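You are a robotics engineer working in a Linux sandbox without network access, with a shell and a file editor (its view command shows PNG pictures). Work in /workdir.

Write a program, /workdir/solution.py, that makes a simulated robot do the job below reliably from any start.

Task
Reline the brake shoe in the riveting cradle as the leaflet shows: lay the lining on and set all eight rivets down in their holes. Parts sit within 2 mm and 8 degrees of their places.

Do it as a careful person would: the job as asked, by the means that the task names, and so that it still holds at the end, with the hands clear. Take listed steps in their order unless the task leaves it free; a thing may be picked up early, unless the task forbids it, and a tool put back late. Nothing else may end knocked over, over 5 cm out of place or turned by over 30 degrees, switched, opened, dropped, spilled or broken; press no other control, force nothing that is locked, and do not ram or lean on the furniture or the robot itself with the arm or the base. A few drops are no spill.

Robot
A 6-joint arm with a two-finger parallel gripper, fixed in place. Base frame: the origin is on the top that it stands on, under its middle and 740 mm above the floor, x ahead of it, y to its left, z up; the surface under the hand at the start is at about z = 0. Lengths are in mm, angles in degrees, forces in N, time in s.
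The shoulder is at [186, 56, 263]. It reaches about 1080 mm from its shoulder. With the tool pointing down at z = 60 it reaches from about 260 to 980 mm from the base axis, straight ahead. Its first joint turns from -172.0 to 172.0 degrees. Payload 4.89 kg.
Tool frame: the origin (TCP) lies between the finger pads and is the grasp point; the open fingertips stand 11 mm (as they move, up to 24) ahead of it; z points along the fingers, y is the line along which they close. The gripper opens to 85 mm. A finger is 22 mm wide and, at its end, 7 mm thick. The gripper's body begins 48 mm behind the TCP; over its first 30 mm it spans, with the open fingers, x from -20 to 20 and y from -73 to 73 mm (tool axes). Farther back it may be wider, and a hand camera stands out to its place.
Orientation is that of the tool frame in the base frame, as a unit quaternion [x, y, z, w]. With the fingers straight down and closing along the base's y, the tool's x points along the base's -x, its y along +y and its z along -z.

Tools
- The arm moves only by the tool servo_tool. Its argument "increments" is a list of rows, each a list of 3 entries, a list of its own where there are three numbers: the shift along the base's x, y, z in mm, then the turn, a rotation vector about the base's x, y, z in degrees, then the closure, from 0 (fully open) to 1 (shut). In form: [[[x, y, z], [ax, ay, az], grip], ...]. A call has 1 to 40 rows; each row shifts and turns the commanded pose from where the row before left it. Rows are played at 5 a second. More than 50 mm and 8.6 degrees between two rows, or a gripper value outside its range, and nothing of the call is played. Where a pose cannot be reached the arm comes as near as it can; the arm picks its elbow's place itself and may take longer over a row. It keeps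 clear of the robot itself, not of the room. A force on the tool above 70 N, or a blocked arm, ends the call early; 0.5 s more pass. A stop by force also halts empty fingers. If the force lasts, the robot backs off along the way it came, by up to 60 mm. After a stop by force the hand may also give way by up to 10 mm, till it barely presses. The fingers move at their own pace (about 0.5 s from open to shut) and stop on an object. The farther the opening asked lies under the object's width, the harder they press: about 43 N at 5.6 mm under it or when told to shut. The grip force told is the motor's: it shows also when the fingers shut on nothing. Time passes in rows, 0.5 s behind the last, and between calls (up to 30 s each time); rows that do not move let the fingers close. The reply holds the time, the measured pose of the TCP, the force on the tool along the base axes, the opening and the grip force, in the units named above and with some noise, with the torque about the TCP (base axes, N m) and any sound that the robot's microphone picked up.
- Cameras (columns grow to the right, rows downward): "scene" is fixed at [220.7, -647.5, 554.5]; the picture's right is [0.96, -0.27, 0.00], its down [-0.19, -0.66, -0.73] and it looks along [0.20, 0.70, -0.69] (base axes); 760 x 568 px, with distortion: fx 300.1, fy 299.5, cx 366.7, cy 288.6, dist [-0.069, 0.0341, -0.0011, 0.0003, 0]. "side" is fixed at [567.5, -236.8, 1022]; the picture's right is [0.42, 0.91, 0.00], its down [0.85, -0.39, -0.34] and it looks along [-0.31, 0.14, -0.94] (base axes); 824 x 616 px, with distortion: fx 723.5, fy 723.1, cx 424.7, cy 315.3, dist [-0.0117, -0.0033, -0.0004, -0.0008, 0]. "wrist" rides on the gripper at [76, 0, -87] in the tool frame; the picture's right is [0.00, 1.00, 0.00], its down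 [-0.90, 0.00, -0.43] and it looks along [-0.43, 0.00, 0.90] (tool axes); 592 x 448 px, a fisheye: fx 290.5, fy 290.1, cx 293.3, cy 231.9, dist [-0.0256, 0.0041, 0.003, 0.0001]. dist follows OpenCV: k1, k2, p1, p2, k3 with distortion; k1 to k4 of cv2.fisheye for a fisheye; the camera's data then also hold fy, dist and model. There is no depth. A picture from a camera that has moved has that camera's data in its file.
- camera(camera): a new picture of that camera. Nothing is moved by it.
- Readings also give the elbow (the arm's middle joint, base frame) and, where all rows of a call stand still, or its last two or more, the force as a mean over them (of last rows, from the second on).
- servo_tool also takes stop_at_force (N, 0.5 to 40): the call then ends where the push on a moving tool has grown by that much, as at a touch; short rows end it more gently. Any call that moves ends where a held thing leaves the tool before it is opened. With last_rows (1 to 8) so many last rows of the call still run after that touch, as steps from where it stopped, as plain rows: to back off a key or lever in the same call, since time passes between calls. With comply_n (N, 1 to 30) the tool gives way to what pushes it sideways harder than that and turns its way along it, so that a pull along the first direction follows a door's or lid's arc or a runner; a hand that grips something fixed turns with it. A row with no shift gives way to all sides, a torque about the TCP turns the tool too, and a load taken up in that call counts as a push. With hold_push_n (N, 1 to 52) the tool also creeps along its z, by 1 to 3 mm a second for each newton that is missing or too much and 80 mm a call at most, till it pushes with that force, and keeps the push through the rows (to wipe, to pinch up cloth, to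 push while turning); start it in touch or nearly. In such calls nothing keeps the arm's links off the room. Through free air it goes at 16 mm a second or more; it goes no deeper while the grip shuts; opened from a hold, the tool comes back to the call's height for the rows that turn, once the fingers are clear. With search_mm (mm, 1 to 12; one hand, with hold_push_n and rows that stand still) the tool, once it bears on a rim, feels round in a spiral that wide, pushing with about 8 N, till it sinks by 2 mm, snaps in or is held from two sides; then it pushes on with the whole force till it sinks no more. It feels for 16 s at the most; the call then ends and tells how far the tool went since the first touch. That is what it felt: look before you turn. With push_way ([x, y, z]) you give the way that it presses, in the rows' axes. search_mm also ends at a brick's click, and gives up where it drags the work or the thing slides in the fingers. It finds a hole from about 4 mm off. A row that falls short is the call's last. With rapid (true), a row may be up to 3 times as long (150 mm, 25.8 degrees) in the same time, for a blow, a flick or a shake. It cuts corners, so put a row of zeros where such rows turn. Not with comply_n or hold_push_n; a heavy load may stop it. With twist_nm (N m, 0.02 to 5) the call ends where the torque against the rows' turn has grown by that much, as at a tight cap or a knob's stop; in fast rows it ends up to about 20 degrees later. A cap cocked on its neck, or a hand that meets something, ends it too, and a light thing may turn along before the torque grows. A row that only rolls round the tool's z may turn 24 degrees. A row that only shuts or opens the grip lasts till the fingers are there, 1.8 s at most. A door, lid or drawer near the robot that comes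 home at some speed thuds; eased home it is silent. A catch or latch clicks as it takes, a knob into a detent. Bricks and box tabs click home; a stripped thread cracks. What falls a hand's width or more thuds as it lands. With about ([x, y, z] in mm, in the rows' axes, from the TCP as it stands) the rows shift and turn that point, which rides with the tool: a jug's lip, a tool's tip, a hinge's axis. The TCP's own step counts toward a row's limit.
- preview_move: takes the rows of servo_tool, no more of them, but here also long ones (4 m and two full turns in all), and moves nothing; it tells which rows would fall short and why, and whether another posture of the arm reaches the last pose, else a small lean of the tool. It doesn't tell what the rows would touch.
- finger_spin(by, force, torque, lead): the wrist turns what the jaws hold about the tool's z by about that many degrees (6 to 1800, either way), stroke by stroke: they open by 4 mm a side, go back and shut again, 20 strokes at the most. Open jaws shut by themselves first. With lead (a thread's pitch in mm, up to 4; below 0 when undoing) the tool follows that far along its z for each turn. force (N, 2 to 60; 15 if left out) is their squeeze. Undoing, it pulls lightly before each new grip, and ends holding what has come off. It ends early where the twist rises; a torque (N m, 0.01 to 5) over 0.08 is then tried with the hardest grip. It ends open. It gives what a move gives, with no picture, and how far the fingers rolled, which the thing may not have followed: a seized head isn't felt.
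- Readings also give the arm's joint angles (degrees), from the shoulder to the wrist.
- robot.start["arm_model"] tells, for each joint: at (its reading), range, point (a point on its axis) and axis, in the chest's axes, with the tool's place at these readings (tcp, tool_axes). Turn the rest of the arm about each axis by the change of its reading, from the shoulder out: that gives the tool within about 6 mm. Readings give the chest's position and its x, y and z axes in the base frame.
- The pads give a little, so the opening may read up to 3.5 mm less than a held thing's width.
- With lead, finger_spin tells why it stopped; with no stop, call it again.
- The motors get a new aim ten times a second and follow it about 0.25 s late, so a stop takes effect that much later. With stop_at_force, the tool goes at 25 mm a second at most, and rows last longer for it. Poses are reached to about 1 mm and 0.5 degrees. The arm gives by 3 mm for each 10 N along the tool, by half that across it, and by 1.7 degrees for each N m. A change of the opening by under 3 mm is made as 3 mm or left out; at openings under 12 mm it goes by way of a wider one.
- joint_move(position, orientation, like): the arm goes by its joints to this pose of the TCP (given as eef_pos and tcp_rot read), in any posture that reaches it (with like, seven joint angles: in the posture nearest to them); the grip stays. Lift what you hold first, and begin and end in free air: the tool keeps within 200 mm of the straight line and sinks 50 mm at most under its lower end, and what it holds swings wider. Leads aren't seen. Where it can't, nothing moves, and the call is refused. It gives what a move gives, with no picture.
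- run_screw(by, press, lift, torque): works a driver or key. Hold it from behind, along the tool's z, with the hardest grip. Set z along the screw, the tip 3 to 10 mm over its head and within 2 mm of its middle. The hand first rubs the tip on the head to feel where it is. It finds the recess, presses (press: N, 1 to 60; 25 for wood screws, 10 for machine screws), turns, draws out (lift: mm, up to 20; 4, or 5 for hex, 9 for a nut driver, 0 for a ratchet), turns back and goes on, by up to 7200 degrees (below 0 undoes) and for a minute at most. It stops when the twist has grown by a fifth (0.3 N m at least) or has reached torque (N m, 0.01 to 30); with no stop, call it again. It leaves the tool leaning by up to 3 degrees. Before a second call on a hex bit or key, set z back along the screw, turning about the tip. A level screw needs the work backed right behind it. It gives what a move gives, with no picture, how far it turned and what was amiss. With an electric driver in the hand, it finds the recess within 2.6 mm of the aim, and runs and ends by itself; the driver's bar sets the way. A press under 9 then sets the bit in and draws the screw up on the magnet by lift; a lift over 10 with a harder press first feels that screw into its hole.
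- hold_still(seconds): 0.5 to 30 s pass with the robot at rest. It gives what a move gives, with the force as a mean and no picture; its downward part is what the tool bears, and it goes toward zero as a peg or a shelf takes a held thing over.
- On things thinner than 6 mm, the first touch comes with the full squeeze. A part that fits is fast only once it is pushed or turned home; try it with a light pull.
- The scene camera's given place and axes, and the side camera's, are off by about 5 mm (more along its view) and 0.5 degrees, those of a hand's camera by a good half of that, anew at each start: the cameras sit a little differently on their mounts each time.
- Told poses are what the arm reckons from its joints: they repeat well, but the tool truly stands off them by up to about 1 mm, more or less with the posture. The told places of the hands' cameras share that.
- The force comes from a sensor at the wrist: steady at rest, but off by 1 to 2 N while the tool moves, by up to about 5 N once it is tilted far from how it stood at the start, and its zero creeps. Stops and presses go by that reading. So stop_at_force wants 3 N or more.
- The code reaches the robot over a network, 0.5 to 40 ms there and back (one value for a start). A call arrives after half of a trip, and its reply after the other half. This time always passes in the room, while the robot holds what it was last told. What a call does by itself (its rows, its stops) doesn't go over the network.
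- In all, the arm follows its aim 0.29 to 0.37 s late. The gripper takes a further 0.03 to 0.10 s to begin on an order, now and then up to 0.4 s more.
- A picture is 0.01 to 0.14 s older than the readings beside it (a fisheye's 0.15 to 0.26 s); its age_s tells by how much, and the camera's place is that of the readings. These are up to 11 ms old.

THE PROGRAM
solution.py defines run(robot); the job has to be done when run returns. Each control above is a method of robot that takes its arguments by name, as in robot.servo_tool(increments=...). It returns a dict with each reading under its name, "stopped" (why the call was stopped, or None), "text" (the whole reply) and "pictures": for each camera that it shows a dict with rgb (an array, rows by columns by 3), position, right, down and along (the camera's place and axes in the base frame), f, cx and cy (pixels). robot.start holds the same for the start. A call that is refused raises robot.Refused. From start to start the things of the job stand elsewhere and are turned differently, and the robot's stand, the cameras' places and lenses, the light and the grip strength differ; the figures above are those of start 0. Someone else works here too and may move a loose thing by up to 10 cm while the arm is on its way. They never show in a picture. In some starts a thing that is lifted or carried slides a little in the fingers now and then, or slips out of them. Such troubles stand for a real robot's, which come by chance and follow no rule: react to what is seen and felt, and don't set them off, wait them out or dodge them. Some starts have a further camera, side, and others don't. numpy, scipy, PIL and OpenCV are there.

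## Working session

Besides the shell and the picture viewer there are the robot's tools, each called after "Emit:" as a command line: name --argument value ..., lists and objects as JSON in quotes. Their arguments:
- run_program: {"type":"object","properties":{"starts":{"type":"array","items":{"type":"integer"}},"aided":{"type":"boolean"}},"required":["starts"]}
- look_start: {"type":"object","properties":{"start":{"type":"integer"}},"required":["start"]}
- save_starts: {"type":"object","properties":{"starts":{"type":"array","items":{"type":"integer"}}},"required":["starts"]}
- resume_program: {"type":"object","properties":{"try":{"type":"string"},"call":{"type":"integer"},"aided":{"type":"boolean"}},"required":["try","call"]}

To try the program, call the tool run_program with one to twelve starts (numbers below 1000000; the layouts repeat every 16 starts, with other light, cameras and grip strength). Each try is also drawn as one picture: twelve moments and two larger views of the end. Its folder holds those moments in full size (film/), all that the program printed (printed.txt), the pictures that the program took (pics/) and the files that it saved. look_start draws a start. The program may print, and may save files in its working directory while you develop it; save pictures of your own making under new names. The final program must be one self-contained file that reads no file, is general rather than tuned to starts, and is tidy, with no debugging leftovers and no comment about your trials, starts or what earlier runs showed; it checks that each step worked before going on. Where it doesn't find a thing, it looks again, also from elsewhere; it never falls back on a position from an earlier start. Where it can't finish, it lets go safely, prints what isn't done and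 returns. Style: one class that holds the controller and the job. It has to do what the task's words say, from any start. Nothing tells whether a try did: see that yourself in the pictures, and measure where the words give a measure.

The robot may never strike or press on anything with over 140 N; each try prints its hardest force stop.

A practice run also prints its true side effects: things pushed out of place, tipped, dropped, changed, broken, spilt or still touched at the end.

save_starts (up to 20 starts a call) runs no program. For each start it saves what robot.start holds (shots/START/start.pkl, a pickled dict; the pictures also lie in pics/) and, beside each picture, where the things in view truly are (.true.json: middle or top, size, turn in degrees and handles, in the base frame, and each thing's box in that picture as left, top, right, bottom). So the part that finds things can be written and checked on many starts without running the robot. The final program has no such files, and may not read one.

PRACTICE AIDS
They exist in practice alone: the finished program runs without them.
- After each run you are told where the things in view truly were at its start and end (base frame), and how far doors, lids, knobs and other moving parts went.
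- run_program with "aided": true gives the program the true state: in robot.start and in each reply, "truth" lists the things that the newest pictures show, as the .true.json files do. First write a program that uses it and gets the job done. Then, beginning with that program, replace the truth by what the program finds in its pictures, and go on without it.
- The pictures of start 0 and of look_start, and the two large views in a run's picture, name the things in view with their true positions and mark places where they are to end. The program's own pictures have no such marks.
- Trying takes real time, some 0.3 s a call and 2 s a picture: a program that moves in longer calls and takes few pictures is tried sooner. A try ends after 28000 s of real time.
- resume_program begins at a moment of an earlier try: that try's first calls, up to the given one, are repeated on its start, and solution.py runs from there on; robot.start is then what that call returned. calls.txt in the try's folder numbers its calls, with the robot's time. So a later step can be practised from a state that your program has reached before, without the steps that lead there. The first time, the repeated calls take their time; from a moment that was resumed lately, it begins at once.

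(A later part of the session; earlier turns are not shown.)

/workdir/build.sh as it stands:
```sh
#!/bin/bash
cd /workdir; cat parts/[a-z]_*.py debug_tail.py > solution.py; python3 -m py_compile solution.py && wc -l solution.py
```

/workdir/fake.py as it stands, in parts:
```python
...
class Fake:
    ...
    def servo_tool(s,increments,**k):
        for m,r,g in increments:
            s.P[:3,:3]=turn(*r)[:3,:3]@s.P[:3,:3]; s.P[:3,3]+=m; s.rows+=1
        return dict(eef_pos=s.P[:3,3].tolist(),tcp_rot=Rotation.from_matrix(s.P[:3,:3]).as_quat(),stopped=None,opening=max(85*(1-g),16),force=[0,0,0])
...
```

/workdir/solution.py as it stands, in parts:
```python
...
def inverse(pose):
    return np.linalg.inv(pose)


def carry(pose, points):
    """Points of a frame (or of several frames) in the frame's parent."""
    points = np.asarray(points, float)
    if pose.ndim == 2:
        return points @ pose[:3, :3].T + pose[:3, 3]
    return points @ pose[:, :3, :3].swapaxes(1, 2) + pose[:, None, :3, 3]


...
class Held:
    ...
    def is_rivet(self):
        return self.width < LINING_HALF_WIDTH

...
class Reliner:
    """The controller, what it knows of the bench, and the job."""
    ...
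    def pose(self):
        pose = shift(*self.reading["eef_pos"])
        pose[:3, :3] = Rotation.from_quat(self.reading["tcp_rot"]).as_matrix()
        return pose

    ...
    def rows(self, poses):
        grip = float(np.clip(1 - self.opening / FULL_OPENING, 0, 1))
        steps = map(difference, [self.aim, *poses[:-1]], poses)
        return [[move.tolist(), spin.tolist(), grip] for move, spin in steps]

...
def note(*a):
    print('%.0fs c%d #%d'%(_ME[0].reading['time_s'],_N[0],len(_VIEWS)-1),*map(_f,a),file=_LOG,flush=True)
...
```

Emit:
run_program --starts '[0,1,2,3,4,6,8,9,11,14]' --aided true

```text
start 0: the program ran to its end; ended at 86 s after 63 calls; force stops 0; side effects: none; picture: runs/024_start0/film.png
truly, at the start (base frame, mm): new brake lining middle [286.0, 213.0, 32.0], turned -98.0 degrees; brass rivet middle [225.0, -30.0, 10.0], turned -107.0 degrees; brass rivet middle [396.0, -188.0, 10.0], turned 53.0 degrees; brass rivet middle [281.0, -229.0, 22.0], turned -98.0 degrees; brass rivet middle [348.0, -305.0, 22.0], turned -90.0 degrees; brass rivet middle [167.0, -301.0, 10.0], turned -59.0 degrees; brass rivet middle [348.0, -351.0, 22.0], turned -90.0 degrees; brass rivet middle [252.0, -377.0, 22.0], turned -80.0 degrees; brass rivet middle [427.0, -420.0, 22.0], turned 135.0 degrees; rivet board middle [343.0, -328.0, 10.0], turned -90.0 degrees
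truly, at the end (base frame, mm): new brake lining middle [310.0, -75.0, 89.0], turned -90.0 degrees; brass rivet middle [225.0, -30.0, 10.0], turned -107.0 degrees; brass rivet middle [396.0, -188.0, 10.0], turned 53.0 degrees; brass rivet middle [281.0, -229.0, 22.0], turned -98.0 degrees; brass rivet middle [348.0, -305.0, 22.0], turned -90.0 degrees; brass rivet middle [167.0, -301.0, 10.0], turned -59.0 degrees; brass rivet middle [348.0, -351.0, 22.0], turned -90.0 degrees; brass rivet middle [252.0, -377.0, 22.0], turned -80.0 degrees; brass rivet middle [427.0, -420.0, 22.0], turned 135.0 degrees; riveting cradle middle [310.0, -75.0, 49.0], turned -90.0 degrees; rivet board middle [343.0, -328.0, 10.0], turned -90.0 degrees; relining leaflet middle [571.0, -56.0, 133.0], turned -92.0 degrees; lining board middle [306.0, 210.0, 6.0], turned -98.0 degrees

start 1: the program ran to its end; ended at 88 s after 63 calls; force stops 0; side effects: none; picture: runs/024_start1/film.png
truly, at the start (base frame, mm): new brake lining middle [305.0, 244.0, 32.0], turned -83.0 degrees; brass rivet middle [225.0, -244.0, 22.0], turned -47.0 degrees; brass rivet middle [419.0, 35.0, 10.0], turned -69.0 degrees; brass rivet middle [260.0, -400.0, 22.0], turned -161.0 degrees; brass rivet middle [330.0, -275.0, 22.0], turned -81.0 degrees; brass rivet middle [209.0, -93.0, 10.0], turned 3.0 degrees; brass rivet middle [337.0, -320.0, 22.0], turned -81.0 degrees; brass rivet middle [185.0, -226.0, 10.0], turned 51.0 degrees; brass rivet middle [375.0, -288.0, 22.0], turned -79.0 degrees; lining board middle [325.0, 246.0, 6.0], turned -83.0 degrees; relining leaflet middle [569.0, -15.0, 133.0], turned -93.0 degrees; riveting cradle middle [310.0, -25.0, 49.0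], turned -90.0 degrees
truly, at the end (base frame, mm): new brake lining middle [310.0, -25.0, 89.0], turned -90.0 degrees; brass rivet middle [225.0, -244.0, 22.0], turned -47.0 degrees; brass rivet middle [419.0, 35.0, 10.0], turned -69.0 degrees; brass rivet middle [260.0, -400.0, 22.0], turned -161.0 degrees; brass rivet middle [330.0, -275.0, 22.0], turned -81.0 degrees; brass rivet middle [209.0, -93.0, 10.0], turned 3.0 degrees; brass rivet middle [337.0, -320.0, 22.0], turned -81.0 degrees; brass rivet middle [185.0, -226.0, 10.0], turned 51.0 degrees; brass rivet middle [375.0, -288.0, 22.0], turned -79.0 degrees; riveting cradle middle [310.0, -25.0, 49.0], turned -90.0 degrees; relining leaflet middle [569.0, -15.0, 133.0], turned -93.0 degrees; rivet board middle [329.0, -298.0, 10.0], turned -81.0 degrees; lining board middle [325.0, 246.0, 6.0], turned -83.0 degrees

start 2: the program ran to its end; ended at 95 s after 64 calls; force stops 0; side effects: none; picture: runs/024_start2/film.png
truly, at the start (base frame, mm): new brake lining middle [301.0, 198.0, 32.0], turned -88.0 degrees; brass rivet middle [212.0, -173.0, 10.0], turned -42.0 degrees; brass rivet middle [419.0, -26.0, 10.0], turned -26.0 degrees; brass rivet middle [169.0, -348.0, 10.0], turned -131.0 degrees; brass rivet middle [328.0, -327.0, 22.0], turned -86.0 degrees; brass rivet middle [259.0, -469.0, 10.0], turned -105.0 degrees; brass rivet middle [332.0, -373.0, 22.0], turned -86.0 degrees; brass rivet middle [238.0, -395.0, 22.0], turned 20.0 degrees; brass rivet middle [393.0, -188.0, 10.0], turned -117.0 degrees; relining leaflet middle [560.0, -48.0, 133.0], turned -90.0 degrees; rivet board middle [325.0, -350.0, 10.0], turned -86.0 degrees
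truly, at the end (base frame, mm): new brake lining middle [310.0, -75.0, 89.0], turned -90.0 degrees; brass rivet middle [212.0, -173.0, 10.0], turned -42.0 degrees; brass rivet middle [419.0, -26.0, 10.0], turned -26.0 degrees; brass rivet middle [169.0, -348.0, 10.0], turned -131.0 degrees; brass rivet middle [328.0, -327.0, 22.0], turned -86.0 degrees; brass rivet middle [259.0, -469.0, 10.0], turned -105.0 degrees; brass rivet middle [332.0, -373.0, 22.0], turned -86.0 degrees; brass rivet middle [238.0, -395.0, 22.0], turned 20.0 degrees; brass rivet middle [393.0, -188.0, 10.0], turned -117.0 degrees; riveting cradle middle [310.0, -75.0, 49.0], turned -90.0 degrees; relining leaflet middle [560.0, -48.0, 133.0], turned -90.0 degrees; rivet board middle [325.0, -350.0, 10.0], turned -86.0 degrees; lining board middle [321.0, 199.0, 6.0], turned -88.0 degrees

start 3: the program ran to its end; ended at 84 s after 63 calls; force stops 0; side effects: none; picture: runs/024_start3/film.png
truly, at the start (base frame, mm): new brake lining middle [293.0, 307.0, 32.0], turned -98.0 degrees; brass rivet middle [256.0, -127.0, 6.0], turned 170.0 degrees; brass rivet middle [392.0, 155.0, 10.0], turned -168.0 degrees; brass rivet middle [224.0, -53.0, 10.0], turned 32.0 degrees; brass rivet middle [332.0, -217.0, 22.0], turned -90.0 degrees; brass rivet middle [168.0, -317.0, 10.0], turned 104.0 degrees; brass rivet middle [332.0, -263.0, 22.0], turned -90.0 degrees; brass rivet middle [252.0, -345.0, 10.0], turned -135.0 degrees; brass rivet middle [409.0, -174.0, 22.0], turned 101.0 degrees; relining leaflet middle [552.0, 62.0, 133.0], turned -89.0 degrees; riveting cradle middle [310.0, 25.0, 49.0], turned -90.0 degrees; rivet board middle [327.0, -240.0,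 10.0], turned -90.0 degrees
truly, at the end (base frame, mm): new brake lining middle [309.0, 26.0, 89.0], turned -90.0 degrees; brass rivet middle [256.0, -127.0, 6.0], turned 170.0 degrees; brass rivet middle [392.0, 155.0, 10.0], turned -168.0 degrees; brass rivet middle [224.0, -53.0, 10.0], turned 32.0 degrees; brass rivet middle [332.0, -217.0, 22.0], turned -90.0 degrees; brass rivet middle [168.0, -317.0, 10.0], turned 104.0 degrees; brass rivet middle [332.0, -263.0, 22.0], turned -90.0 degrees; brass rivet middle [252.0, -345.0, 10.0], turned -135.0 degrees; brass rivet middle [409.0, -174.0, 22.0], turned 101.0 degrees; riveting cradle middle [310.0, 25.0, 49.0], turned -90.0 degrees; relining leaflet middle [552.0, 62.0, 133.0], turned -89.0 degrees; rivet board middle [327.0, -240.0, 10.0], turned -90.0 degrees; lining board middle [312.0, 304.0, 6.0], turned -98.0 degrees

start 4: the program ran to its end; ended at 83 s after 62 calls; force stops 0; side effects: none; picture: runs/024_start4/film.png
truly, at the start (base frame, mm): new brake lining middle [288.0, 291.0, 32.0], turned -91.0 degrees; brass rivet middle [263.0, -330.0, 22.0], turned 175.0 degrees; brass rivet middle [399.0, -258.0, 22.0], turned 79.0 degrees; brass rivet middle [183.0, -297.0, 10.0], turned 118.0 degrees; brass rivet middle [342.0, -212.0, 22.0], turned -93.0 degrees; brass rivet middle [190.0, -222.0, 10.0], turned -162.0 degrees; brass rivet middle [340.0, -258.0, 22.0], turned -93.0 degrees; brass rivet middle [292.0, -378.0, 10.0], turned -53.0 degrees; brass rivet middle [414.0, -350.0, 6.0], turned 8.0 degrees; relining leaflet middle [562.0, 49.0, 133.0], turned -88.0 degrees; riveting cradle middle [310.0, 25.0, 49.0], turned -90.0 degrees
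truly, at the end (base frame, mm): new brake lining middle [309.0, 24.0, 89.0], turned -90.0 degrees; brass rivet middle [263.0, -330.0, 22.0], turned 175.0 degrees; brass rivet middle [399.0, -258.0, 22.0], turned 79.0 degrees; brass rivet middle [183.0, -297.0, 10.0], turned 118.0 degrees; brass rivet middle [342.0, -212.0, 22.0], turned -93.0 degrees; brass rivet middle [190.0, -222.0, 10.0], turned -162.0 degrees; brass rivet middle [340.0, -258.0, 22.0], turned -93.0 degrees; brass rivet middle [292.0, -378.0, 10.0], turned -53.0 degrees; brass rivet middle [414.0, -350.0, 6.0], turned 8.0 degrees; riveting cradle middle [310.0, 25.0, 49.0], turned -90.0 degrees; relining leaflet middle [562.0, 49.0, 133.0], turned -88.0 degrees; rivet board middle [336.0, -235.0, 10.0], turned -93.0 degrees; lining board middle [308.0, 290.0, 6.0], turned -91.0 degrees

start 6: the program ran to its end; ended at 89 s after 63 calls; force stops 0; side effects: none; picture: runs/024_start6/film.png
truly, at the start (base frame, mm): new brake lining middle [299.0, 197.0, 32.0], turned -90.0 degrees; brass rivet middle [224.0, -109.0, 10.0], turned 146.0 degrees; brass rivet middle [406.0, -443.0, 10.0], turned -170.0 degrees; brass rivet middle [210.0, -212.0, 10.0], turned 100.0 degrees; brass rivet middle [320.0, -312.0, 22.0], turned -90.0 degrees; brass rivet middle [304.0, -230.0, 10.0], turned -151.0 degrees; brass rivet middle [320.0, -358.0, 22.0], turned -90.0 degrees; brass rivet middle [303.0, -430.0, 22.0], turned -108.0 degrees; brass rivet middle [404.0, -158.0, 10.0], turned 147.0 degrees; relining leaflet middle [570.0, -42.0, 133.0], turned -93.0 degrees; lining board middle [319.0, 197.0, 6.0], turned -90.0 degrees; riveting cradle middle [310.0, -75.0, 49.0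], turned -90.0 degrees
truly, at the end (base frame, mm): new brake lining middle [309.0, -75.0, 89.0], turned -90.0 degrees; brass rivet middle [224.0, -109.0, 10.0], turned 146.0 degrees; brass rivet middle [406.0, -443.0, 10.0], turned -170.0 degrees; brass rivet middle [210.0, -212.0, 10.0], turned 100.0 degrees; brass rivet middle [320.0, -312.0, 22.0], turned -90.0 degrees; brass rivet middle [304.0, -230.0, 10.0], turned -151.0 degrees; brass rivet middle [320.0, -358.0, 22.0], turned -90.0 degrees; brass rivet middle [303.0, -430.0, 22.0], turned -108.0 degrees; brass rivet middle [404.0, -158.0, 10.0], turned 147.0 degrees; riveting cradle middle [310.0, -75.0, 49.0], turned -90.0 degrees; rivet board middle [315.0, -335.0, 10.0], turned -90.0 degrees; relining leaflet middle [570.0, -42.0, 133.0], turned -93.0 degrees; lining board middle [319.0, 197.0, 6.0], turned -90.0 degrees

start 8: the program ran to its end; ended at 86 s after 62 calls; force stops 0; side effects: none; picture: runs/024_start8/film.png
truly, at the start (base frame, mm): new brake lining middle [300.0, 189.0, 32.0], turned -95.0 degrees; brass rivet middle [202.0, -404.0, 6.0], turned -90.0 degrees; brass rivet middle [341.0, -240.0, 22.0], turned 78.0 degrees; brass rivet middle [239.0, -457.0, 10.0], turned -71.0 degrees; brass rivet middle [320.0, -312.0, 22.0], turned -90.0 degrees; brass rivet middle [192.0, -454.0, 10.0], turned -143.0 degrees; brass rivet middle [320.0, -358.0, 22.0], turned -90.0 degrees; brass rivet middle [299.0, -466.0, 10.0], turned 95.0 degrees; brass rivet middle [391.0, -229.0, 10.0], turned 128.0 degrees; rivet board middle [315.0, -335.0, 10.0], turned -90.0 degrees; riveting cradle middle [310.0, -75.0, 49.0], turned -90.0 degrees
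truly, at the end (base frame, mm): new brake lining middle [310.0, -74.0, 89.0], turned -90.0 degrees; brass rivet middle [202.0, -404.0, 6.0], turned -90.0 degrees; brass rivet middle [341.0, -240.0, 22.0], turned 78.0 degrees; brass rivet middle [239.0, -457.0, 10.0], turned -71.0 degrees; brass rivet middle [320.0, -312.0, 22.0], turned -90.0 degrees; brass rivet middle [192.0, -454.0, 10.0], turned -143.0 degrees; brass rivet middle [320.0, -358.0, 22.0], turned -90.0 degrees; brass rivet middle [299.0, -466.0, 10.0], turned 95.0 degrees; brass rivet middle [391.0, -229.0, 10.0], turned 128.0 degrees; riveting cradle middle [310.0, -75.0, 49.0], turned -90.0 degrees; relining leaflet middle [563.0, -41.0, 133.0], turned -93.0 degrees; rivet board middle [315.0, -335.0, 10.0], turned -90.0 degrees; lining board middle [320.0, 187.0, 6.0], turned -95.0 degrees

start 9: the program ran to its end; ended at 84 s after 62 calls; force stops 0; side effects: none; picture: runs/024_start9/film.png
truly, at the start (base frame, mm): new brake lining middle [291.0, 202.0, 32.0], turned -90.0 degrees; brass rivet middle [205.0, -390.0, 6.0], turned 109.0 degrees; brass rivet middle [379.0, -256.0, 22.0], turned 47.0 degrees; brass rivet middle [296.0, -412.0, 22.0], turned 161.0 degrees; brass rivet middle [314.0, -319.0, 22.0], turned -81.0 degrees; brass rivet middle [215.0, -199.0, 10.0], turned 29.0 degrees; brass rivet middle [321.0, -364.0, 22.0], turned -81.0 degrees; brass rivet middle [211.0, -89.0, 10.0], turned -59.0 degrees; brass rivet middle [402.0, -333.0, 22.0], turned -132.0 degrees; rivet board middle [312.0, -342.0, 10.0], turned -81.0 degrees
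truly, at the end (base frame, mm): new brake lining middle [310.0, -75.0, 89.0], turned -90.0 degrees; brass rivet middle [205.0, -390.0, 6.0], turned 109.0 degrees; brass rivet middle [379.0, -256.0, 22.0], turned 47.0 degrees; brass rivet middle [296.0, -412.0, 22.0], turned 161.0 degrees; brass rivet middle [314.0, -319.0, 22.0], turned -81.0 degrees; brass rivet middle [215.0, -199.0, 10.0], turned 29.0 degrees; brass rivet middle [321.0, -364.0, 22.0], turned -81.0 degrees; brass rivet middle [211.0, -89.0, 10.0], turned -59.0 degrees; brass rivet middle [402.0, -333.0, 22.0], turned -132.0 degrees; riveting cradle middle [310.0, -75.0, 49.0], turned -90.0 degrees; relining leaflet middle [556.0, -38.0, 133.0], turned -93.0 degrees; rivet board middle [312.0, -342.0, 10.0], turned -81.0 degrees; lining board middle [311.0, 202.0, 6.0], turned -90.0 degrees

start 11: the program ran to its end; ended at 109 s after 67 calls; force stops 0; side effects: none; picture: runs/024_start11/film.png
truly, at the start (base frame, mm): new brake lining middle [53.0, 356.0, 32.0], turned -45.0 degrees; brass rivet middle [195.0, 109.0, 10.0], turned 122.0 degrees; brass rivet middle [576.0, -66.0, 10.0], turned 143.0 degrees; brass rivet middle [532.0, -102.0, 22.0], turned -16.0 degrees; brass rivet middle [474.0, 14.0, 22.0], turned -41.0 degrees; brass rivet middle [433.0, -72.0, 22.0], turned -133.0 degrees; brass rivet middle [508.0, -16.0, 22.0], turned -41.0 degrees; brass rivet middle [460.0, -124.0, 10.0], turned -52.0 degrees; brass rivet middle [505.0, 111.0, 22.0], turned -52.0 degrees; rivet board middle [488.0, -4.0, 10.0], turned -41.0 degrees
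truly, at the end (base frame, mm): new brake lining middle [271.0, 166.0, 89.0], turned -45.0 degrees; brass rivet middle [195.0, 109.0, 10.0], turned 122.0 degrees; brass rivet middle [576.0, -66.0, 10.0], turned 143.0 degrees; brass rivet middle [532.0, -102.0, 22.0], turned -16.0 degrees; brass rivet middle [474.0, 14.0, 22.0], turned -41.0 degrees; brass rivet middle [433.0, -72.0, 22.0], turned -133.0 degrees; brass rivet middle [508.0, -16.0, 22.0], turned -41.0 degrees; brass rivet middle [460.0, -124.0, 10.0], turned -52.0 degrees; brass rivet middle [505.0, 111.0, 22.0], turned -52.0 degrees; riveting cradle middle [272.0, 166.0, 49.0], turned -45.0 degrees; relining leaflet middle [435.0, 384.0, 133.0], turned -45.0 degrees; rivet board middle [488.0, -4.0, 10.0], turned -41.0 degrees; lining board middle [67.0, 371.0, 6.0], turned -45.0 degrees

start 14: the program ran to its end; ended at 91 s after 63 calls; force stops 0; side effects: none; picture: runs/024_start14/film.png
truly, at the start (base frame, mm): new brake lining middle [305.0, 297.0, 32.0], turned -93.0 degrees; brass rivet middle [227.0, -44.0, 10.0], turned -122.0 degrees; brass rivet middle [399.0, -30.0, 10.0], turned -152.0 degrees; brass rivet middle [266.0, -126.0, 10.0], turned 65.0 degrees; brass rivet middle [331.0, -224.0, 22.0], turned -99.0 degrees; brass rivet middle [213.0, -327.0, 22.0], turned -169.0 degrees; brass rivet middle [324.0, -270.0, 22.0], turned -99.0 degrees; brass rivet middle [254.0, -217.0, 22.0], turned 172.0 degrees; brass rivet middle [360.0, -274.0, 22.0], turned -25.0 degrees; relining leaflet middle [569.0, 38.0, 133.0], turned -93.0 degrees; lining board middle [325.0, 296.0, 6.0], turned -93.0 degrees; riveting cradle middle [310.0, 25.0, 49.0],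 turned -90.0 degrees
truly, at the end (base frame, mm): new brake lining middle [309.0, 25.0, 89.0], turned -90.0 degrees; brass rivet middle [227.0, -44.0, 10.0], turned -122.0 degrees; brass rivet middle [399.0, -30.0, 10.0], turned -152.0 degrees; brass rivet middle [266.0, -126.0, 10.0], turned 65.0 degrees; brass rivet middle [331.0, -224.0, 22.0], turned -99.0 degrees; brass rivet middle [213.0, -327.0, 22.0], turned -169.0 degrees; brass rivet middle [324.0, -270.0, 22.0], turned -99.0 degrees; brass rivet middle [254.0, -217.0, 22.0], turned 172.0 degrees; brass rivet middle [360.0, -274.0, 22.0], turned -25.0 degrees; riveting cradle middle [310.0, 25.0, 49.0], turned -90.0 degrees; relining leaflet middle [569.0, 38.0, 133.0], turned -93.0 degrees; rivet board middle [322.0, -246.0, 10.0], turned -99.0 degrees; lining board middle [325.0, 296.0, 6.0], turned -93.0 degrees
```

```bash
cd /workdir && for s in 0 1 2 3 4 6 8 9 11 14; do echo $s $(grep -h "DROP\| find \| take \|push\|TROUBLE" runs/024_start$s/notes.txt | cut -d' ' -f4- | sed 's/TROUBLE a part slipped out of the fingers/SLIP/' | tr '\n' '|'); done | cut -c1-300
```

```text
0 find 0.91 [287.2 213.5 53.0]|take (0 0 180) 2.11|DROP 0.45 [-134.2 0.0 47.0] 0.00|SLIP|find 0.00 0|find 0.90 [307.9 66.6 88.8]|take (0 0 0) 8.46|push 0 left 7.16|push 1 left -0.04|
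1 find 0.88 [302.8 243.7 52.4]|take (0 0 180) 2.52|DROP 0.67 [-76.7 0.0 47.0] -0.00|SLIP|find 0.00 0|find 0.91 [308.3 92.1 90.3]|take (8 0 0) 8.53|push 0 left 7.91|push 1 left -0.49|
2 find 0.83 [300.7 198.2 52.1]|take (0 0 180) 2.25|DROP 0.15 [-210.8 0.0 47.0] 0.00|SLIP|find 0.00 0|find 0.87 [305.1 133.6 54.2]|take (0 0 0) 5.86|push 0 left 0.28|
3 find 0.69 [290.1 305.9 51.7]|take (0 0 180) 2.92|DROP 0.97 [-19.2 0.0 47.0] -0.00|SLIP|find 0.00 0|find 0.71 [309.9 45.3 118.7]|take (0 0 0) 5.80|push 0 left 6.35|push 1 left 0.25|
4 find 0.88 [286.8 290.3 52.5]|take (0 0 180) 2.47|DROP 0.41 [-153.3 0.0 47.0] 0.00|SLIP|find 0.00 0|find 0.86 [309.4 192.0 85.4]|take (8 0 0) 8.03|push 0 left 0.07|
6 find 0.86 [297.5 196.5 52.1]|take (0 0 180) 2.42|DROP 0.54 [-115.0 0.0 47.0] 0.00|SLIP|find 0.00 0|find 0.91 [307.0 44.7 90.0]|take (0 0 0) 10.48|push 0 left 7.98|push 1 left 0.18|
8 find 0.77 [298.3 189.0 52.5]|take (0 0 180) 2.81|DROP 0.28 [-172.5 0.0 47.0] 0.00|SLIP|find 0.00 0|find 0.83 [305.6 109.3 82.6]|take (0 0 0) 7.82|push 0 left -0.38|
9 find 0.86 [290.7 202.2 52.8]|take (0 0 180) 2.72|DROP 0.56 [-115.0 0.0 47.0] -0.00|SLIP|find 0.00 0|find 0.91 [308.9 44.9 89.8]|take (0 0 0) 10.12|push 0 left 0.58|
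11 find 0.82 [51.1 355.0 52.2]|take (0 0 0) 5.26|DROP 0.64 [-95.8 -0.0 47.0] 0.00|SLIP|find 0.00 0|find 0.83 [187.0 249.5 87.0]|take (20 0 0) 11.78|push 0 left 6.09|push 1 left 0.19|
14 find 0.86 [304.2 296.3 52.1]|take (0 0 180) 2.44|DROP 0.89 [-38.3 0.0 47.0] 0.00|SLIP|find 0.00 0|find 0.78 [308.8 70.1 115.6]|take (0 0 0) 6.29|push 0 left 7.07|push 1 left 1.67|
```

```bash
cd /workdir && rm -rf parts_v5 && cp -r parts parts_v5 && cat > exp/e8.py <<'E'

# rivets dropped on their way
_play3=Reliner.play; _ST={'n':0,'held':None,'rng':None}
def _play4(self,poses,*a,**k):
    if _ST['rng'] is None: _ST['rng']=np.random.default_rng(int(abs(self.robot.start['eef_pos'][0]*SEED+self.robot.start['pictures']['wrist']['f']*1000))); _ST['which']=set(_ST['rng'].choice(10,4,replace=False))
    if self.held and self.held.is_rivet() and self.held is not _ST['held'] and len(poses)>4 and np.linalg.norm(poses[-1][:2,3]-self.aim[:2,3])>50:
        _ST['held']=self.held; _ST['n']+=1
        if _ST['n']-1 in _ST['which']:
            P=list(poses); n=int(_ST['rng'].uniform(0,1)*len(P))
            while n>35: _play3(self,P[:30],rest=0); P=P[30:]; n-=30
            P=(P+[P[-1]]*3)[:n+3]; rows=self.rows(P)
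            for r in rows[n:]: r[2]=0.65
            self.reading=self.robot.servo_tool(increments=rows); self.aim=self.pose()
            note('DROP',carry(inverse(self.cradle),P[n+1][:3,3])+(0,0,98))
            held=self.held; self.held=None; _play3(self,[self.aim],rest=3); self.held=held
            return _play3(self,[self.aim],rest=1)
    return _play3(self,poses,*a,**k)
Reliner.play=_play4
_sn=Reliner.search_near
def _sn2(self,p):
    _sn(self,p); T=_VIEWS[-1][4] or []
    for t in T:
        if t['name'].endswith('rivet') and t['tilt']>35 or t['name'].endswith('rivet') and t['centre'][2]>30 and t['centre'][2] not in (92,76,77): note('TRUE',carry(inverse(self.cradle),t['centre'])+(0,0,98),t['tilt'],'found',min([np.linalg.norm(carry(r.pose,(0,0,-10.5))-t['centre']) for r in self.rivets]+[99]))
Reliner.search_near=_sn2
E
./build.sh; echo "SEED=71" >> solution.py; cat exp/e8.py >> solution.py
```

```text
1811 solution.py
```

Emit:
run_program --starts '[1,2,4,7,8,10,11,12,14,15]' --aided true

```text
start 1: the program ran to its end; ended at 565 s after 337 calls; force stops 0; side effects: none; picture: runs/025_start1/film.png
truly, at the start (base frame, mm): new brake lining middle [305.0, 244.0, 32.0], turned -83.0 degrees; brass rivet middle [225.0, -244.0, 22.0], turned -47.0 degrees; brass rivet middle [419.0, 35.0, 10.0], turned -69.0 degrees; brass rivet middle [260.0, -400.0, 22.0], turned -161.0 degrees; brass rivet middle [330.0, -275.0, 22.0], turned -81.0 degrees; brass rivet middle [209.0, -93.0, 10.0], turned 3.0 degrees; brass rivet middle [337.0, -320.0, 22.0], turned -81.0 degrees; brass rivet middle [185.0, -226.0, 10.0], turned 51.0 degrees; brass rivet middle [375.0, -288.0, 22.0], turned -79.0 degrees; lining board middle [325.0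, 246.0, 6.0], turned -83.0 degrees; relining leaflet middle [569.0, -15.0, 133.0], turned -93.0 degrees; riveting cradle middle [310.0, -25.0, 49.0], turned -90.0 degrees
truly, at the end (base frame, mm): new brake lining middle [310.0, -25.0, 89.0], turned -90.0 degrees; brass rivet middle [295.0, -50.0, 92.0], turned -51.0 degrees; brass rivet middle [294.0, 49.0, 76.0], turned -168.0 degrees; brass rivet middle [295.0, 1.0, 92.0], turned -159.0 degrees; brass rivet middle [326.0, 49.0, 76.0], turned 10.0 degrees; brass rivet middle [326.0, -99.0, 77.0], turned 30.0 degrees; brass rivet middle [294.0, -99.0, 77.0], turned -76.0 degrees; brass rivet middle [326.0, 1.0, 92.0], turned 56.0 degrees; brass rivet middle [326.0, -50.0, 92.0], turned -80.0 degrees; riveting cradle middle [310.0, -25.0, 49.0], turned -90.0 degrees; relining leaflet middle [569.0, -15.0, 133.0], turned -93.0 degrees; rivet board middle [329.0, -298.0, 10.0], turned -81.0 degrees; lining board middle [325.0, 246.0, 6.0], turned -83.0 degrees

start 2: the program ran to its end; ended at 710 s after 430 calls; force stops 0; side effects: none; picture: runs/025_start2/film.png
truly, at the start (base frame, mm): new brake lining middle [301.0, 198.0, 32.0], turned -88.0 degrees; brass rivet middle [212.0, -173.0, 10.0], turned -42.0 degrees; brass rivet middle [419.0, -26.0, 10.0], turned -26.0 degrees; brass rivet middle [169.0, -348.0, 10.0], turned -131.0 degrees; brass rivet middle [328.0, -327.0, 22.0], turned -86.0 degrees; brass rivet middle [259.0, -469.0, 10.0], turned -105.0 degrees; brass rivet middle [332.0, -373.0, 22.0], turned -86.0 degrees; brass rivet middle [238.0, -395.0, 22.0], turned 20.0 degrees; brass rivet middle [393.0, -188.0, 10.0], turned -117.0 degrees; relining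 leaflet middle [560.0, -48.0, 133.0], turned -90.0 degrees; rivet board middle [325.0, -350.0, 10.0], turned -86.0 degrees
truly, at the end (base frame, mm): new brake lining middle [309.0, -74.0, 89.0], turned -90.0 degrees; brass rivet middle [326.0, -1.0, 76.0], turned 167.0 degrees; brass rivet middle [294.0, -1.0, 76.0], turned 31.0 degrees; brass rivet middle [294.0, -100.0, 92.0], turned 147.0 degrees; brass rivet middle [325.0, -49.0, 92.0], turned -52.0 degrees; brass rivet middle [294.0, -49.0, 92.0], turned -101.0 degrees; brass rivet middle [294.0, -149.0, 77.0], turned -10.0 degrees; brass rivet middle [325.0, -100.0, 92.0], turned 18.0 degrees; brass rivet middle [326.0, -149.0, 77.0], turned 170.0 degrees; riveting cradle middle [310.0, -75.0, 49.0], turned -90.0 degrees; relining leaflet middle [560.0, -48.0, 133.0], turned -90.0 degrees; rivet board middle [325.0, -350.0, 10.0], turned -86.0 degrees; lining board middle [321.0, 199.0, 6.0], turned -88.0 degrees

start 4: the program ran to its end; ended at 635 s after 405 calls; force stops 0; side effects: none; picture: runs/025_start4/film.png
truly, at the start (base frame, mm): new brake lining middle [288.0, 291.0, 32.0], turned -91.0 degrees; brass rivet middle [263.0, -330.0, 22.0], turned 175.0 degrees; brass rivet middle [399.0, -258.0, 22.0], turned 79.0 degrees; brass rivet middle [183.0, -297.0, 10.0], turned 118.0 degrees; brass rivet middle [342.0, -212.0, 22.0], turned -93.0 degrees; brass rivet middle [190.0, -222.0, 10.0], turned -162.0 degrees; brass rivet middle [340.0, -258.0, 22.0], turned -93.0 degrees; brass rivet middle [292.0, -378.0, 10.0], turned -53.0 degrees; brass rivet middle [414.0, -350.0, 6.0], turned 8.0 degrees; relining leaflet middle [562.0, 49.0, 133.0], turned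 -88.0 degrees; riveting cradle middle [310.0, 25.0, 49.0], turned -90.0 degrees
truly, at the end (base frame, mm): new brake lining middle [310.0, 25.0, 89.0], turned 90.0 degrees; brass rivet middle [325.0, -49.0, 76.0], turned 169.0 degrees; brass rivet middle [325.0, -1.0, 92.0], turned 79.0 degrees; brass rivet middle [326.0, 99.0, 76.0], turned 75.0 degrees; brass rivet middle [326.0, 50.0, 92.0], turned -57.0 degrees; brass rivet middle [294.0, -1.0, 92.0], turned -129.0 degrees; brass rivet middle [295.0, 99.0, 76.0], turned -31.0 degrees; brass rivet middle [295.0, 50.0, 92.0], turned -11.0 degrees; brass rivet middle [294.0, -49.0, 76.0], turned 31.0 degrees; riveting cradle middle [310.0, 25.0, 49.0], turned -90.0 degrees; relining leaflet middle [562.0, 49.0, 133.0], turned -88.0 degrees; rivet board middle [337.0, -235.0, 10.0], turned -93.0 degrees; lining board middle [308.0, 290.0, 6.0], turned -91.0 degrees

start 7: the program ran to its end; ended at 244 s after 215 calls; force stops 0; side effects: none; picture: runs/025_start7/film.png
truly, at the start (base frame, mm): new brake lining middle [295.0, 285.0, 32.0], turned -90.0 degrees; brass rivet middle [272.0, -127.0, 10.0], turned 100.0 degrees; brass rivet middle [400.0, -289.0, 22.0], turned 125.0 degrees; brass rivet middle [225.0, -319.0, 22.0], turned 106.0 degrees; brass rivet middle [320.0, -212.0, 22.0], turned -90.0 degrees; brass rivet middle [192.0, -290.0, 10.0], turned 15.0 degrees; brass rivet middle [320.0, -258.0, 22.0], turned -90.0 degrees; brass rivet middle [217.0, -216.0, 22.0], turned -145.0 degrees; brass rivet middle [394.0, -18.0, 10.0], turned 151.0 degrees; relining leaflet middle [557.0, 12.0, 133.0], turned -84.0 degrees; riveting cradle middle [310.0, 25.0, 49.0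], turned -90.0 degrees; lining board middle [315.0, 285.0, 6.0], turned -90.0 degrees
truly, at the end (base frame, mm): new brake lining middle [309.0, 208.0, 47.0], turned 90.0 degrees; brass rivet middle [272.0, -127.0, 10.0], turned 100.0 degrees; brass rivet middle [400.0, -289.0, 22.0], turned 125.0 degrees; brass rivet middle [225.0, -319.0, 22.0], turned 106.0 degrees; brass rivet middle [320.0, -212.0, 22.0], turned -90.0 degrees; brass rivet middle [192.0, -290.0, 10.0], turned 15.0 degrees; brass rivet middle [320.0, -258.0, 22.0], turned -90.0 degrees; brass rivet middle [217.0, -216.0, 22.0], turned -145.0 degrees; brass rivet middle [394.0, -18.0, 10.0], turned 151.0 degrees; rivet board middle [315.0, -235.0, 10.0], turned -90.0 degrees; riveting cradle middle [310.0, 25.0, 49.0], turned -90.0 degrees; relining leaflet middle [557.0, 12.0, 133.0], turned -84.0 degrees
Stopped: the lining is not found.
Not done: the lining is not on the shoe.
Not done: 8 of the eight rivets are not set.

start 8: the program ran to its end; ended at 843 s after 508 calls; force stops 1, the hardest at 70 N; side effects: none; picture: runs/025_start8/film.png
truly, at the start (base frame, mm): new brake lining middle [300.0, 189.0, 32.0], turned -95.0 degrees; brass rivet middle [202.0, -404.0, 6.0], turned -90.0 degrees; brass rivet middle [341.0, -240.0, 22.0], turned 78.0 degrees; brass rivet middle [239.0, -457.0, 10.0], turned -71.0 degrees; brass rivet middle [320.0, -312.0, 22.0], turned -90.0 degrees; brass rivet middle [192.0, -454.0, 10.0], turned -143.0 degrees; brass rivet middle [320.0, -358.0, 22.0], turned -90.0 degrees; brass rivet middle [299.0, -466.0, 10.0], turned 95.0 degrees; brass rivet middle [391.0, -229.0, 10.0], turned 128.0 degrees; rivet board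 middle [315.0, -335.0, 10.0], turned -90.0 degrees; riveting cradle middle [310.0, -75.0, 49.0], turned -90.0 degrees
truly, at the end (base frame, mm): new brake lining middle [310.0, -75.0, 89.0], turned -90.0 degrees; brass rivet middle [326.0, -1.0, 76.0], turned 170.0 degrees; brass rivet middle [326.0, -149.0, 76.0], turned -9.0 degrees; brass rivet middle [326.0, -101.0, 92.0], turned -32.0 degrees; brass rivet middle [295.0, -1.0, 76.0], turned -78.0 degrees; brass rivet middle [294.0, -149.0, 76.0], turned -102.0 degrees; brass rivet middle [294.0, -101.0, 92.0], turned -102.0 degrees; brass rivet middle [294.0, -49.0, 92.0], turned 8.0 degrees; brass rivet middle [326.0, -49.0, 92.0], turned 169.0 degrees; riveting cradle middle [310.0, -75.0, 49.0], turned -90.0 degrees; rivet board middle [316.0, -341.0, 10.0], turned -89.0 degrees; relining leaflet middle [577.0, -41.0, 133.0], turned -91.0 degrees; lining board middle [320.0, 187.0, 6.0], turned -95.0 degrees

start 10: the program ran to its end; ended at 745 s after 447 calls; force stops 0; side effects: none; picture: runs/025_start10/film.png
truly, at the start (base frame, mm): new brake lining middle [299.0, 195.0, 32.0], turned -99.0 degrees; brass rivet middle [304.0, -232.0, 10.0], turned -24.0 degrees; brass rivet middle [412.0, -146.0, 10.0], turned -179.0 degrees; brass rivet middle [202.0, -478.0, 10.0], turned 174.0 degrees; brass rivet middle [340.0, -317.0, 22.0], turned -87.0 degrees; brass rivet middle [180.0, -394.0, 10.0], turned -39.0 degrees; brass rivet middle [342.0, -363.0, 22.0], turned -87.0 degrees; brass rivet middle [232.0, -179.0, 10.0], turned -124.0 degrees; brass rivet middle [373.0, -444.0, 10.0], turned -180.0 degrees; rivet board middle [336.0, -340.0, 10.0], turned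 -87.0 degrees; relining leaflet middle [572.0, -101.0, 133.0], turned -90.0 degrees; riveting cradle middle [310.0, -75.0, 49.0], turned -90.0 degrees
truly, at the end (base frame, mm): new brake lining middle [310.0, -75.0, 89.0], turned -90.0 degrees; brass rivet middle [294.0, -1.0, 77.0], turned 10.0 degrees; brass rivet middle [294.0, -49.0, 92.0], turned 168.0 degrees; brass rivet middle [294.0, -100.0, 92.0], turned 161.0 degrees; brass rivet middle [326.0, -1.0, 76.0], turned -27.0 degrees; brass rivet middle [294.0, -149.0, 76.0], turned 102.0 degrees; brass rivet middle [326.0, -101.0, 92.0], turned -56.0 degrees; brass rivet middle [325.0, -49.0, 92.0], turned -32.0 degrees; brass rivet middle [326.0, -149.0, 76.0], turned 126.0 degrees; riveting cradle middle [310.0, -75.0, 49.0], turned -90.0 degrees; relining leaflet middle [572.0, -101.0, 133.0], turned -90.0 degrees; rivet board middle [336.0, -340.0, 10.0], turned -87.0 degrees; lining board middle [319.0, 192.0, 6.0], turned -99.0 degrees

start 11: the program ran to its end; ended at 649 s after 430 calls; force stops 0; side effects: none; picture: runs/025_start11/film.png
truly, at the start (base frame, mm): new brake lining middle [53.0, 356.0, 32.0], turned -45.0 degrees; brass rivet middle [195.0, 109.0, 10.0], turned 122.0 degrees; brass rivet middle [576.0, -66.0, 10.0], turned 143.0 degrees; brass rivet middle [532.0, -102.0, 22.0], turned -16.0 degrees; brass rivet middle [474.0, 14.0, 22.0], turned -41.0 degrees; brass rivet middle [433.0, -72.0, 22.0], turned -133.0 degrees; brass rivet middle [508.0, -16.0, 22.0], turned -41.0 degrees; brass rivet middle [460.0, -124.0, 10.0], turned -52.0 degrees; brass rivet middle [505.0, 111.0, 22.0], turned -52.0 degrees; rivet board middle [488.0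, -4.0, 10.0], turned -41.0 degrees
truly, at the end (base frame, mm): new brake lining middle [272.0, 166.0, 89.0], turned -45.0 degrees; brass rivet middle [243.0, 173.0, 92.0], turned -168.0 degrees; brass rivet middle [314.0, 103.0, 76.0], turned -166.0 degrees; brass rivet middle [209.0, 207.0, 76.0], turned 99.0 degrees; brass rivet middle [279.0, 137.0, 92.0], turned 6.0 degrees; brass rivet middle [280.0, 180.0, 119.0], turned -54.0 degrees; brass rivet middle [301.0, 159.0, 92.0], turned 12.0 degrees; brass rivet middle [231.0, 230.0, 76.0], turned -33.0 degrees; brass rivet middle [265.0, 196.0, 92.0], turned -56.0 degrees; rivet board middle [488.0, -5.0, 10.0], turned -41.0 degrees; riveting cradle middle [272.0, 166.0, 49.0], turned -45.0 degrees
Stopped: no further rivet is found.
Not done: 1 of the eight rivets are not set.

start 12: the program ran to its end; ended at 458 s after 301 calls; force stops 0; side effects: none; picture: runs/025_start12/film.png
truly, at the start (base frame, mm): new brake lining middle [295.0, 185.0, 32.0], turned -90.0 degrees; brass rivet middle [179.0, -344.0, 10.0], turned 88.0 degrees; brass rivet middle [391.0, -350.0, 22.0], turned 92.0 degrees; brass rivet middle [198.0, -278.0, 10.0], turned -95.0 degrees; brass rivet middle [353.0, -326.0, 22.0], turned -89.0 degrees; brass rivet middle [197.0, -477.0, 10.0], turned -113.0 degrees; brass rivet middle [354.0, -372.0, 22.0], turned -89.0 degrees; brass rivet middle [265.0, -277.0, 22.0], turned -92.0 degrees; brass rivet middle [429.0, -300.0, 22.0], turned -13.0 degrees; rivet board middle [348.0, -350.0, 10.0], turned -89.0 degrees
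truly, at the end (base frame, mm): new brake lining middle [310.0, -75.0, 89.0], turned -90.0 degrees; brass rivet middle [294.0, -149.0, 76.0], turned 170.0 degrees; brass rivet middle [325.0, -1.0, 76.0], turned 170.0 degrees; brass rivet middle [294.0, -100.0, 92.0], turned -101.0 degrees; brass rivet middle [326.0, -100.0, 92.0], turned -79.0 degrees; brass rivet middle [294.0, -49.0, 92.0], turned -124.0 degrees; brass rivet middle [326.0, -149.0, 77.0], turned 106.0 degrees; brass rivet middle [326.0, -49.0, 92.0], turned -88.0 degrees; brass rivet middle [294.0, -1.0, 76.0], turned 140.0 degrees; riveting cradle middle [310.0, -75.0, 49.0], turned -90.0 degrees; relining leaflet middle [582.0, -84.0, 133.0], turned -90.0 degrees; rivet board middle [348.0, -350.0, 10.0], turned -89.0 degrees; lining board middle [315.0, 185.0, 6.0], turned -90.0 degrees

start 14: the program ran to its end; ended at 692 s after 450 calls; force stops 0; side effects: none; picture: runs/025_start14/film.png
truly, at the start (base frame, mm): new brake lining middle [305.0, 297.0, 32.0], turned -93.0 degrees; brass rivet middle [227.0, -44.0, 10.0], turned -122.0 degrees; brass rivet middle [399.0, -30.0, 10.0], turned -152.0 degrees; brass rivet middle [266.0, -126.0, 10.0], turned 65.0 degrees; brass rivet middle [331.0, -224.0, 22.0], turned -99.0 degrees; brass rivet middle [213.0, -327.0, 22.0], turned -169.0 degrees; brass rivet middle [324.0, -270.0, 22.0], turned -99.0 degrees; brass rivet middle [254.0, -217.0, 22.0], turned 172.0 degrees; brass rivet middle [360.0, -274.0, 22.0], turned -25.0 degrees; relining leaflet middle [569.0, 38.0, 133.0], turned -93.0 degrees; lining board middle [325.0, 296.0, 6.0], turned -93.0 degrees; riveting cradle middle [310.0, 25.0,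 49.0], turned -90.0 degrees
truly, at the end (base frame, mm): new brake lining middle [309.0, 25.0, 89.0], turned -90.0 degrees; brass rivet middle [325.0, 51.0, 92.0], turned 166.0 degrees; brass rivet middle [325.0, 99.0, 76.0], turned -147.0 degrees; brass rivet middle [294.0, -49.0, 76.0], turned 149.0 degrees; brass rivet middle [294.0, 99.0, 76.0], turned -149.0 degrees; brass rivet middle [294.0, 51.0, 92.0], turned -169.0 degrees; brass rivet middle [325.0, 0.0, 92.0], turned -66.0 degrees; brass rivet middle [294.0, 0.0, 92.0], turned 167.0 degrees; brass rivet middle [325.0, -49.0, 76.0], turned 172.0 degrees; riveting cradle middle [310.0, 25.0, 49.0], turned -90.0 degrees; relining leaflet middle [569.0, 38.0, 133.0], turned -93.0 degrees; rivet board middle [321.0, -245.0, 10.0], turned -99.0 degrees; lining board middle [325.0, 296.0, 6.0], turned -93.0 degrees

start 15: the program ran to its end; ended at 560 s after 362 calls; force stops 0; side effects: none; picture: runs/025_start15/film.png
truly, at the start (base frame, mm): new brake lining middle [291.0, 215.0, 32.0], turned -94.0 degrees; brass rivet middle [219.0, -109.0, 10.0], turned 0.0 degrees; brass rivet middle [416.0, -166.0, 10.0], turned -67.0 degrees; brass rivet middle [221.0, -339.0, 22.0], turned 175.0 degrees; brass rivet middle [320.0, -312.0, 22.0], turned -90.0 degrees; brass rivet middle [220.0, -425.0, 22.0], turned 171.0 degrees; brass rivet middle [320.0, -358.0, 22.0], turned -90.0 degrees; brass rivet middle [217.0, -462.0, 10.0], turned 46.0 degrees; brass rivet middle [356.0, -224.0, 10.0], turned 10.0 degrees; relining leaflet middle [548.0, -82.0, 133.0], turned -89.0 degrees; lining board middle [311.0, 213.0, 6.0], turned -94.0 degrees
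truly, at the end (base frame, mm): new brake lining middle [309.0, -75.0, 89.0], turned -90.0 degrees; brass rivet middle [325.0, -50.0, 92.0], turned 56.0 degrees; brass rivet middle [294.0, -1.0, 76.0], turned 127.0 degrees; brass rivet middle [294.0, -101.0, 92.0], turned -147.0 degrees; brass rivet middle [294.0, -149.0, 76.0], turned -31.0 degrees; brass rivet middle [325.0, -149.0, 76.0], turned -53.0 degrees; brass rivet middle [325.0, -101.0, 92.0], turned -56.0 degrees; brass rivet middle [325.0, -1.0, 76.0], turned 167.0 degrees; brass rivet middle [294.0, -50.0, 92.0], turned 35.0 degrees; riveting cradle middle [310.0, -75.0, 49.0], turned -90.0 degrees; relining leaflet middle [548.0, -82.0, 133.0], turned -89.0 degrees; rivet board middle [315.0, -335.0, 10.0], turned -90.0 degrees; lining board middle [311.0, 213.0, 6.0], turned -94.0 degrees
```

```bash
cd /workdir; grep -v "refused" runs/025_start7/notes.txt | cut -c1-170 | sed -n 8,45p
```

```text
22s c16 #4 cradle fit 0.75 [309.3 24.9 98.6] -89.98
26s c18 #4 take (0 0 180) 6.17
26s c19 #5 lining 0.86 [294.9 339.0 43.6]
38s c26 #5 TROUBLE a part slipped out of the fingers
38s c26 #5 stopped: stopped in row 7: the held thing left the tool; the commanded pose is  | open 0.00 at (309.60 33.00 156.60)
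38s c26 #5 find 0.00 0
49s c38 #9 find 0.36 [454.3 -77.4 106.8]
65s c53 #14 find 0.36 [518.8 -120.5 41.4]
65s c53 #14 TROUBLE the lining is not found
65s c53 #14 find 0.00 0
79s c65 #18 find 0.33 [508.2 -62.1 43.0]
94s c80 #23 find 0.37 [308.0 23.5 99.8]
94s c80 #23 TROUBLE the lining is not found
94s c80 #23 find 0.00 0
108s c92 #27 find 0.34 [460.0 -108.3 101.7]
124s c107 #32 find 0.37 [96.6 -454.9 38.4]
124s c107 #32 TROUBLE the lining is not found
124s c107 #32 find 0.00 0
136s c119 #36 find 0.34 [345.9 -236.0 29.9]
152s c134 #41 find 0.35 [307.3 23.4 102.4]
152s c134 #41 TROUBLE the lining is not found
152s c134 #41 find 0.00 0
164s c146 #45 find 0.35 [453.2 -75.9 108.3]
181s c161 #50 find 0.33 [412.2 165.4 37.4]
181s c161 #50 TROUBLE the lining is not found
181s c161 #50 find 0.00 0
194s c173 #54 find 0.34 [508.2 -61.5 43.6]
212s c188 #59 find 0.42 [99.6 -451.0 57.7]
212s c188 #59 TROUBLE the lining is not found
212s c188 #59 find 0.00 0
227s c200 #63 find 0.34 [507.2 -61.5 44.0]
244s c215 #68 find 0.40 [347.7 -274.6 25.9]
244s c215 #68 TROUBLE the lining is not found
244s c215 #68 cpu 65.88
```

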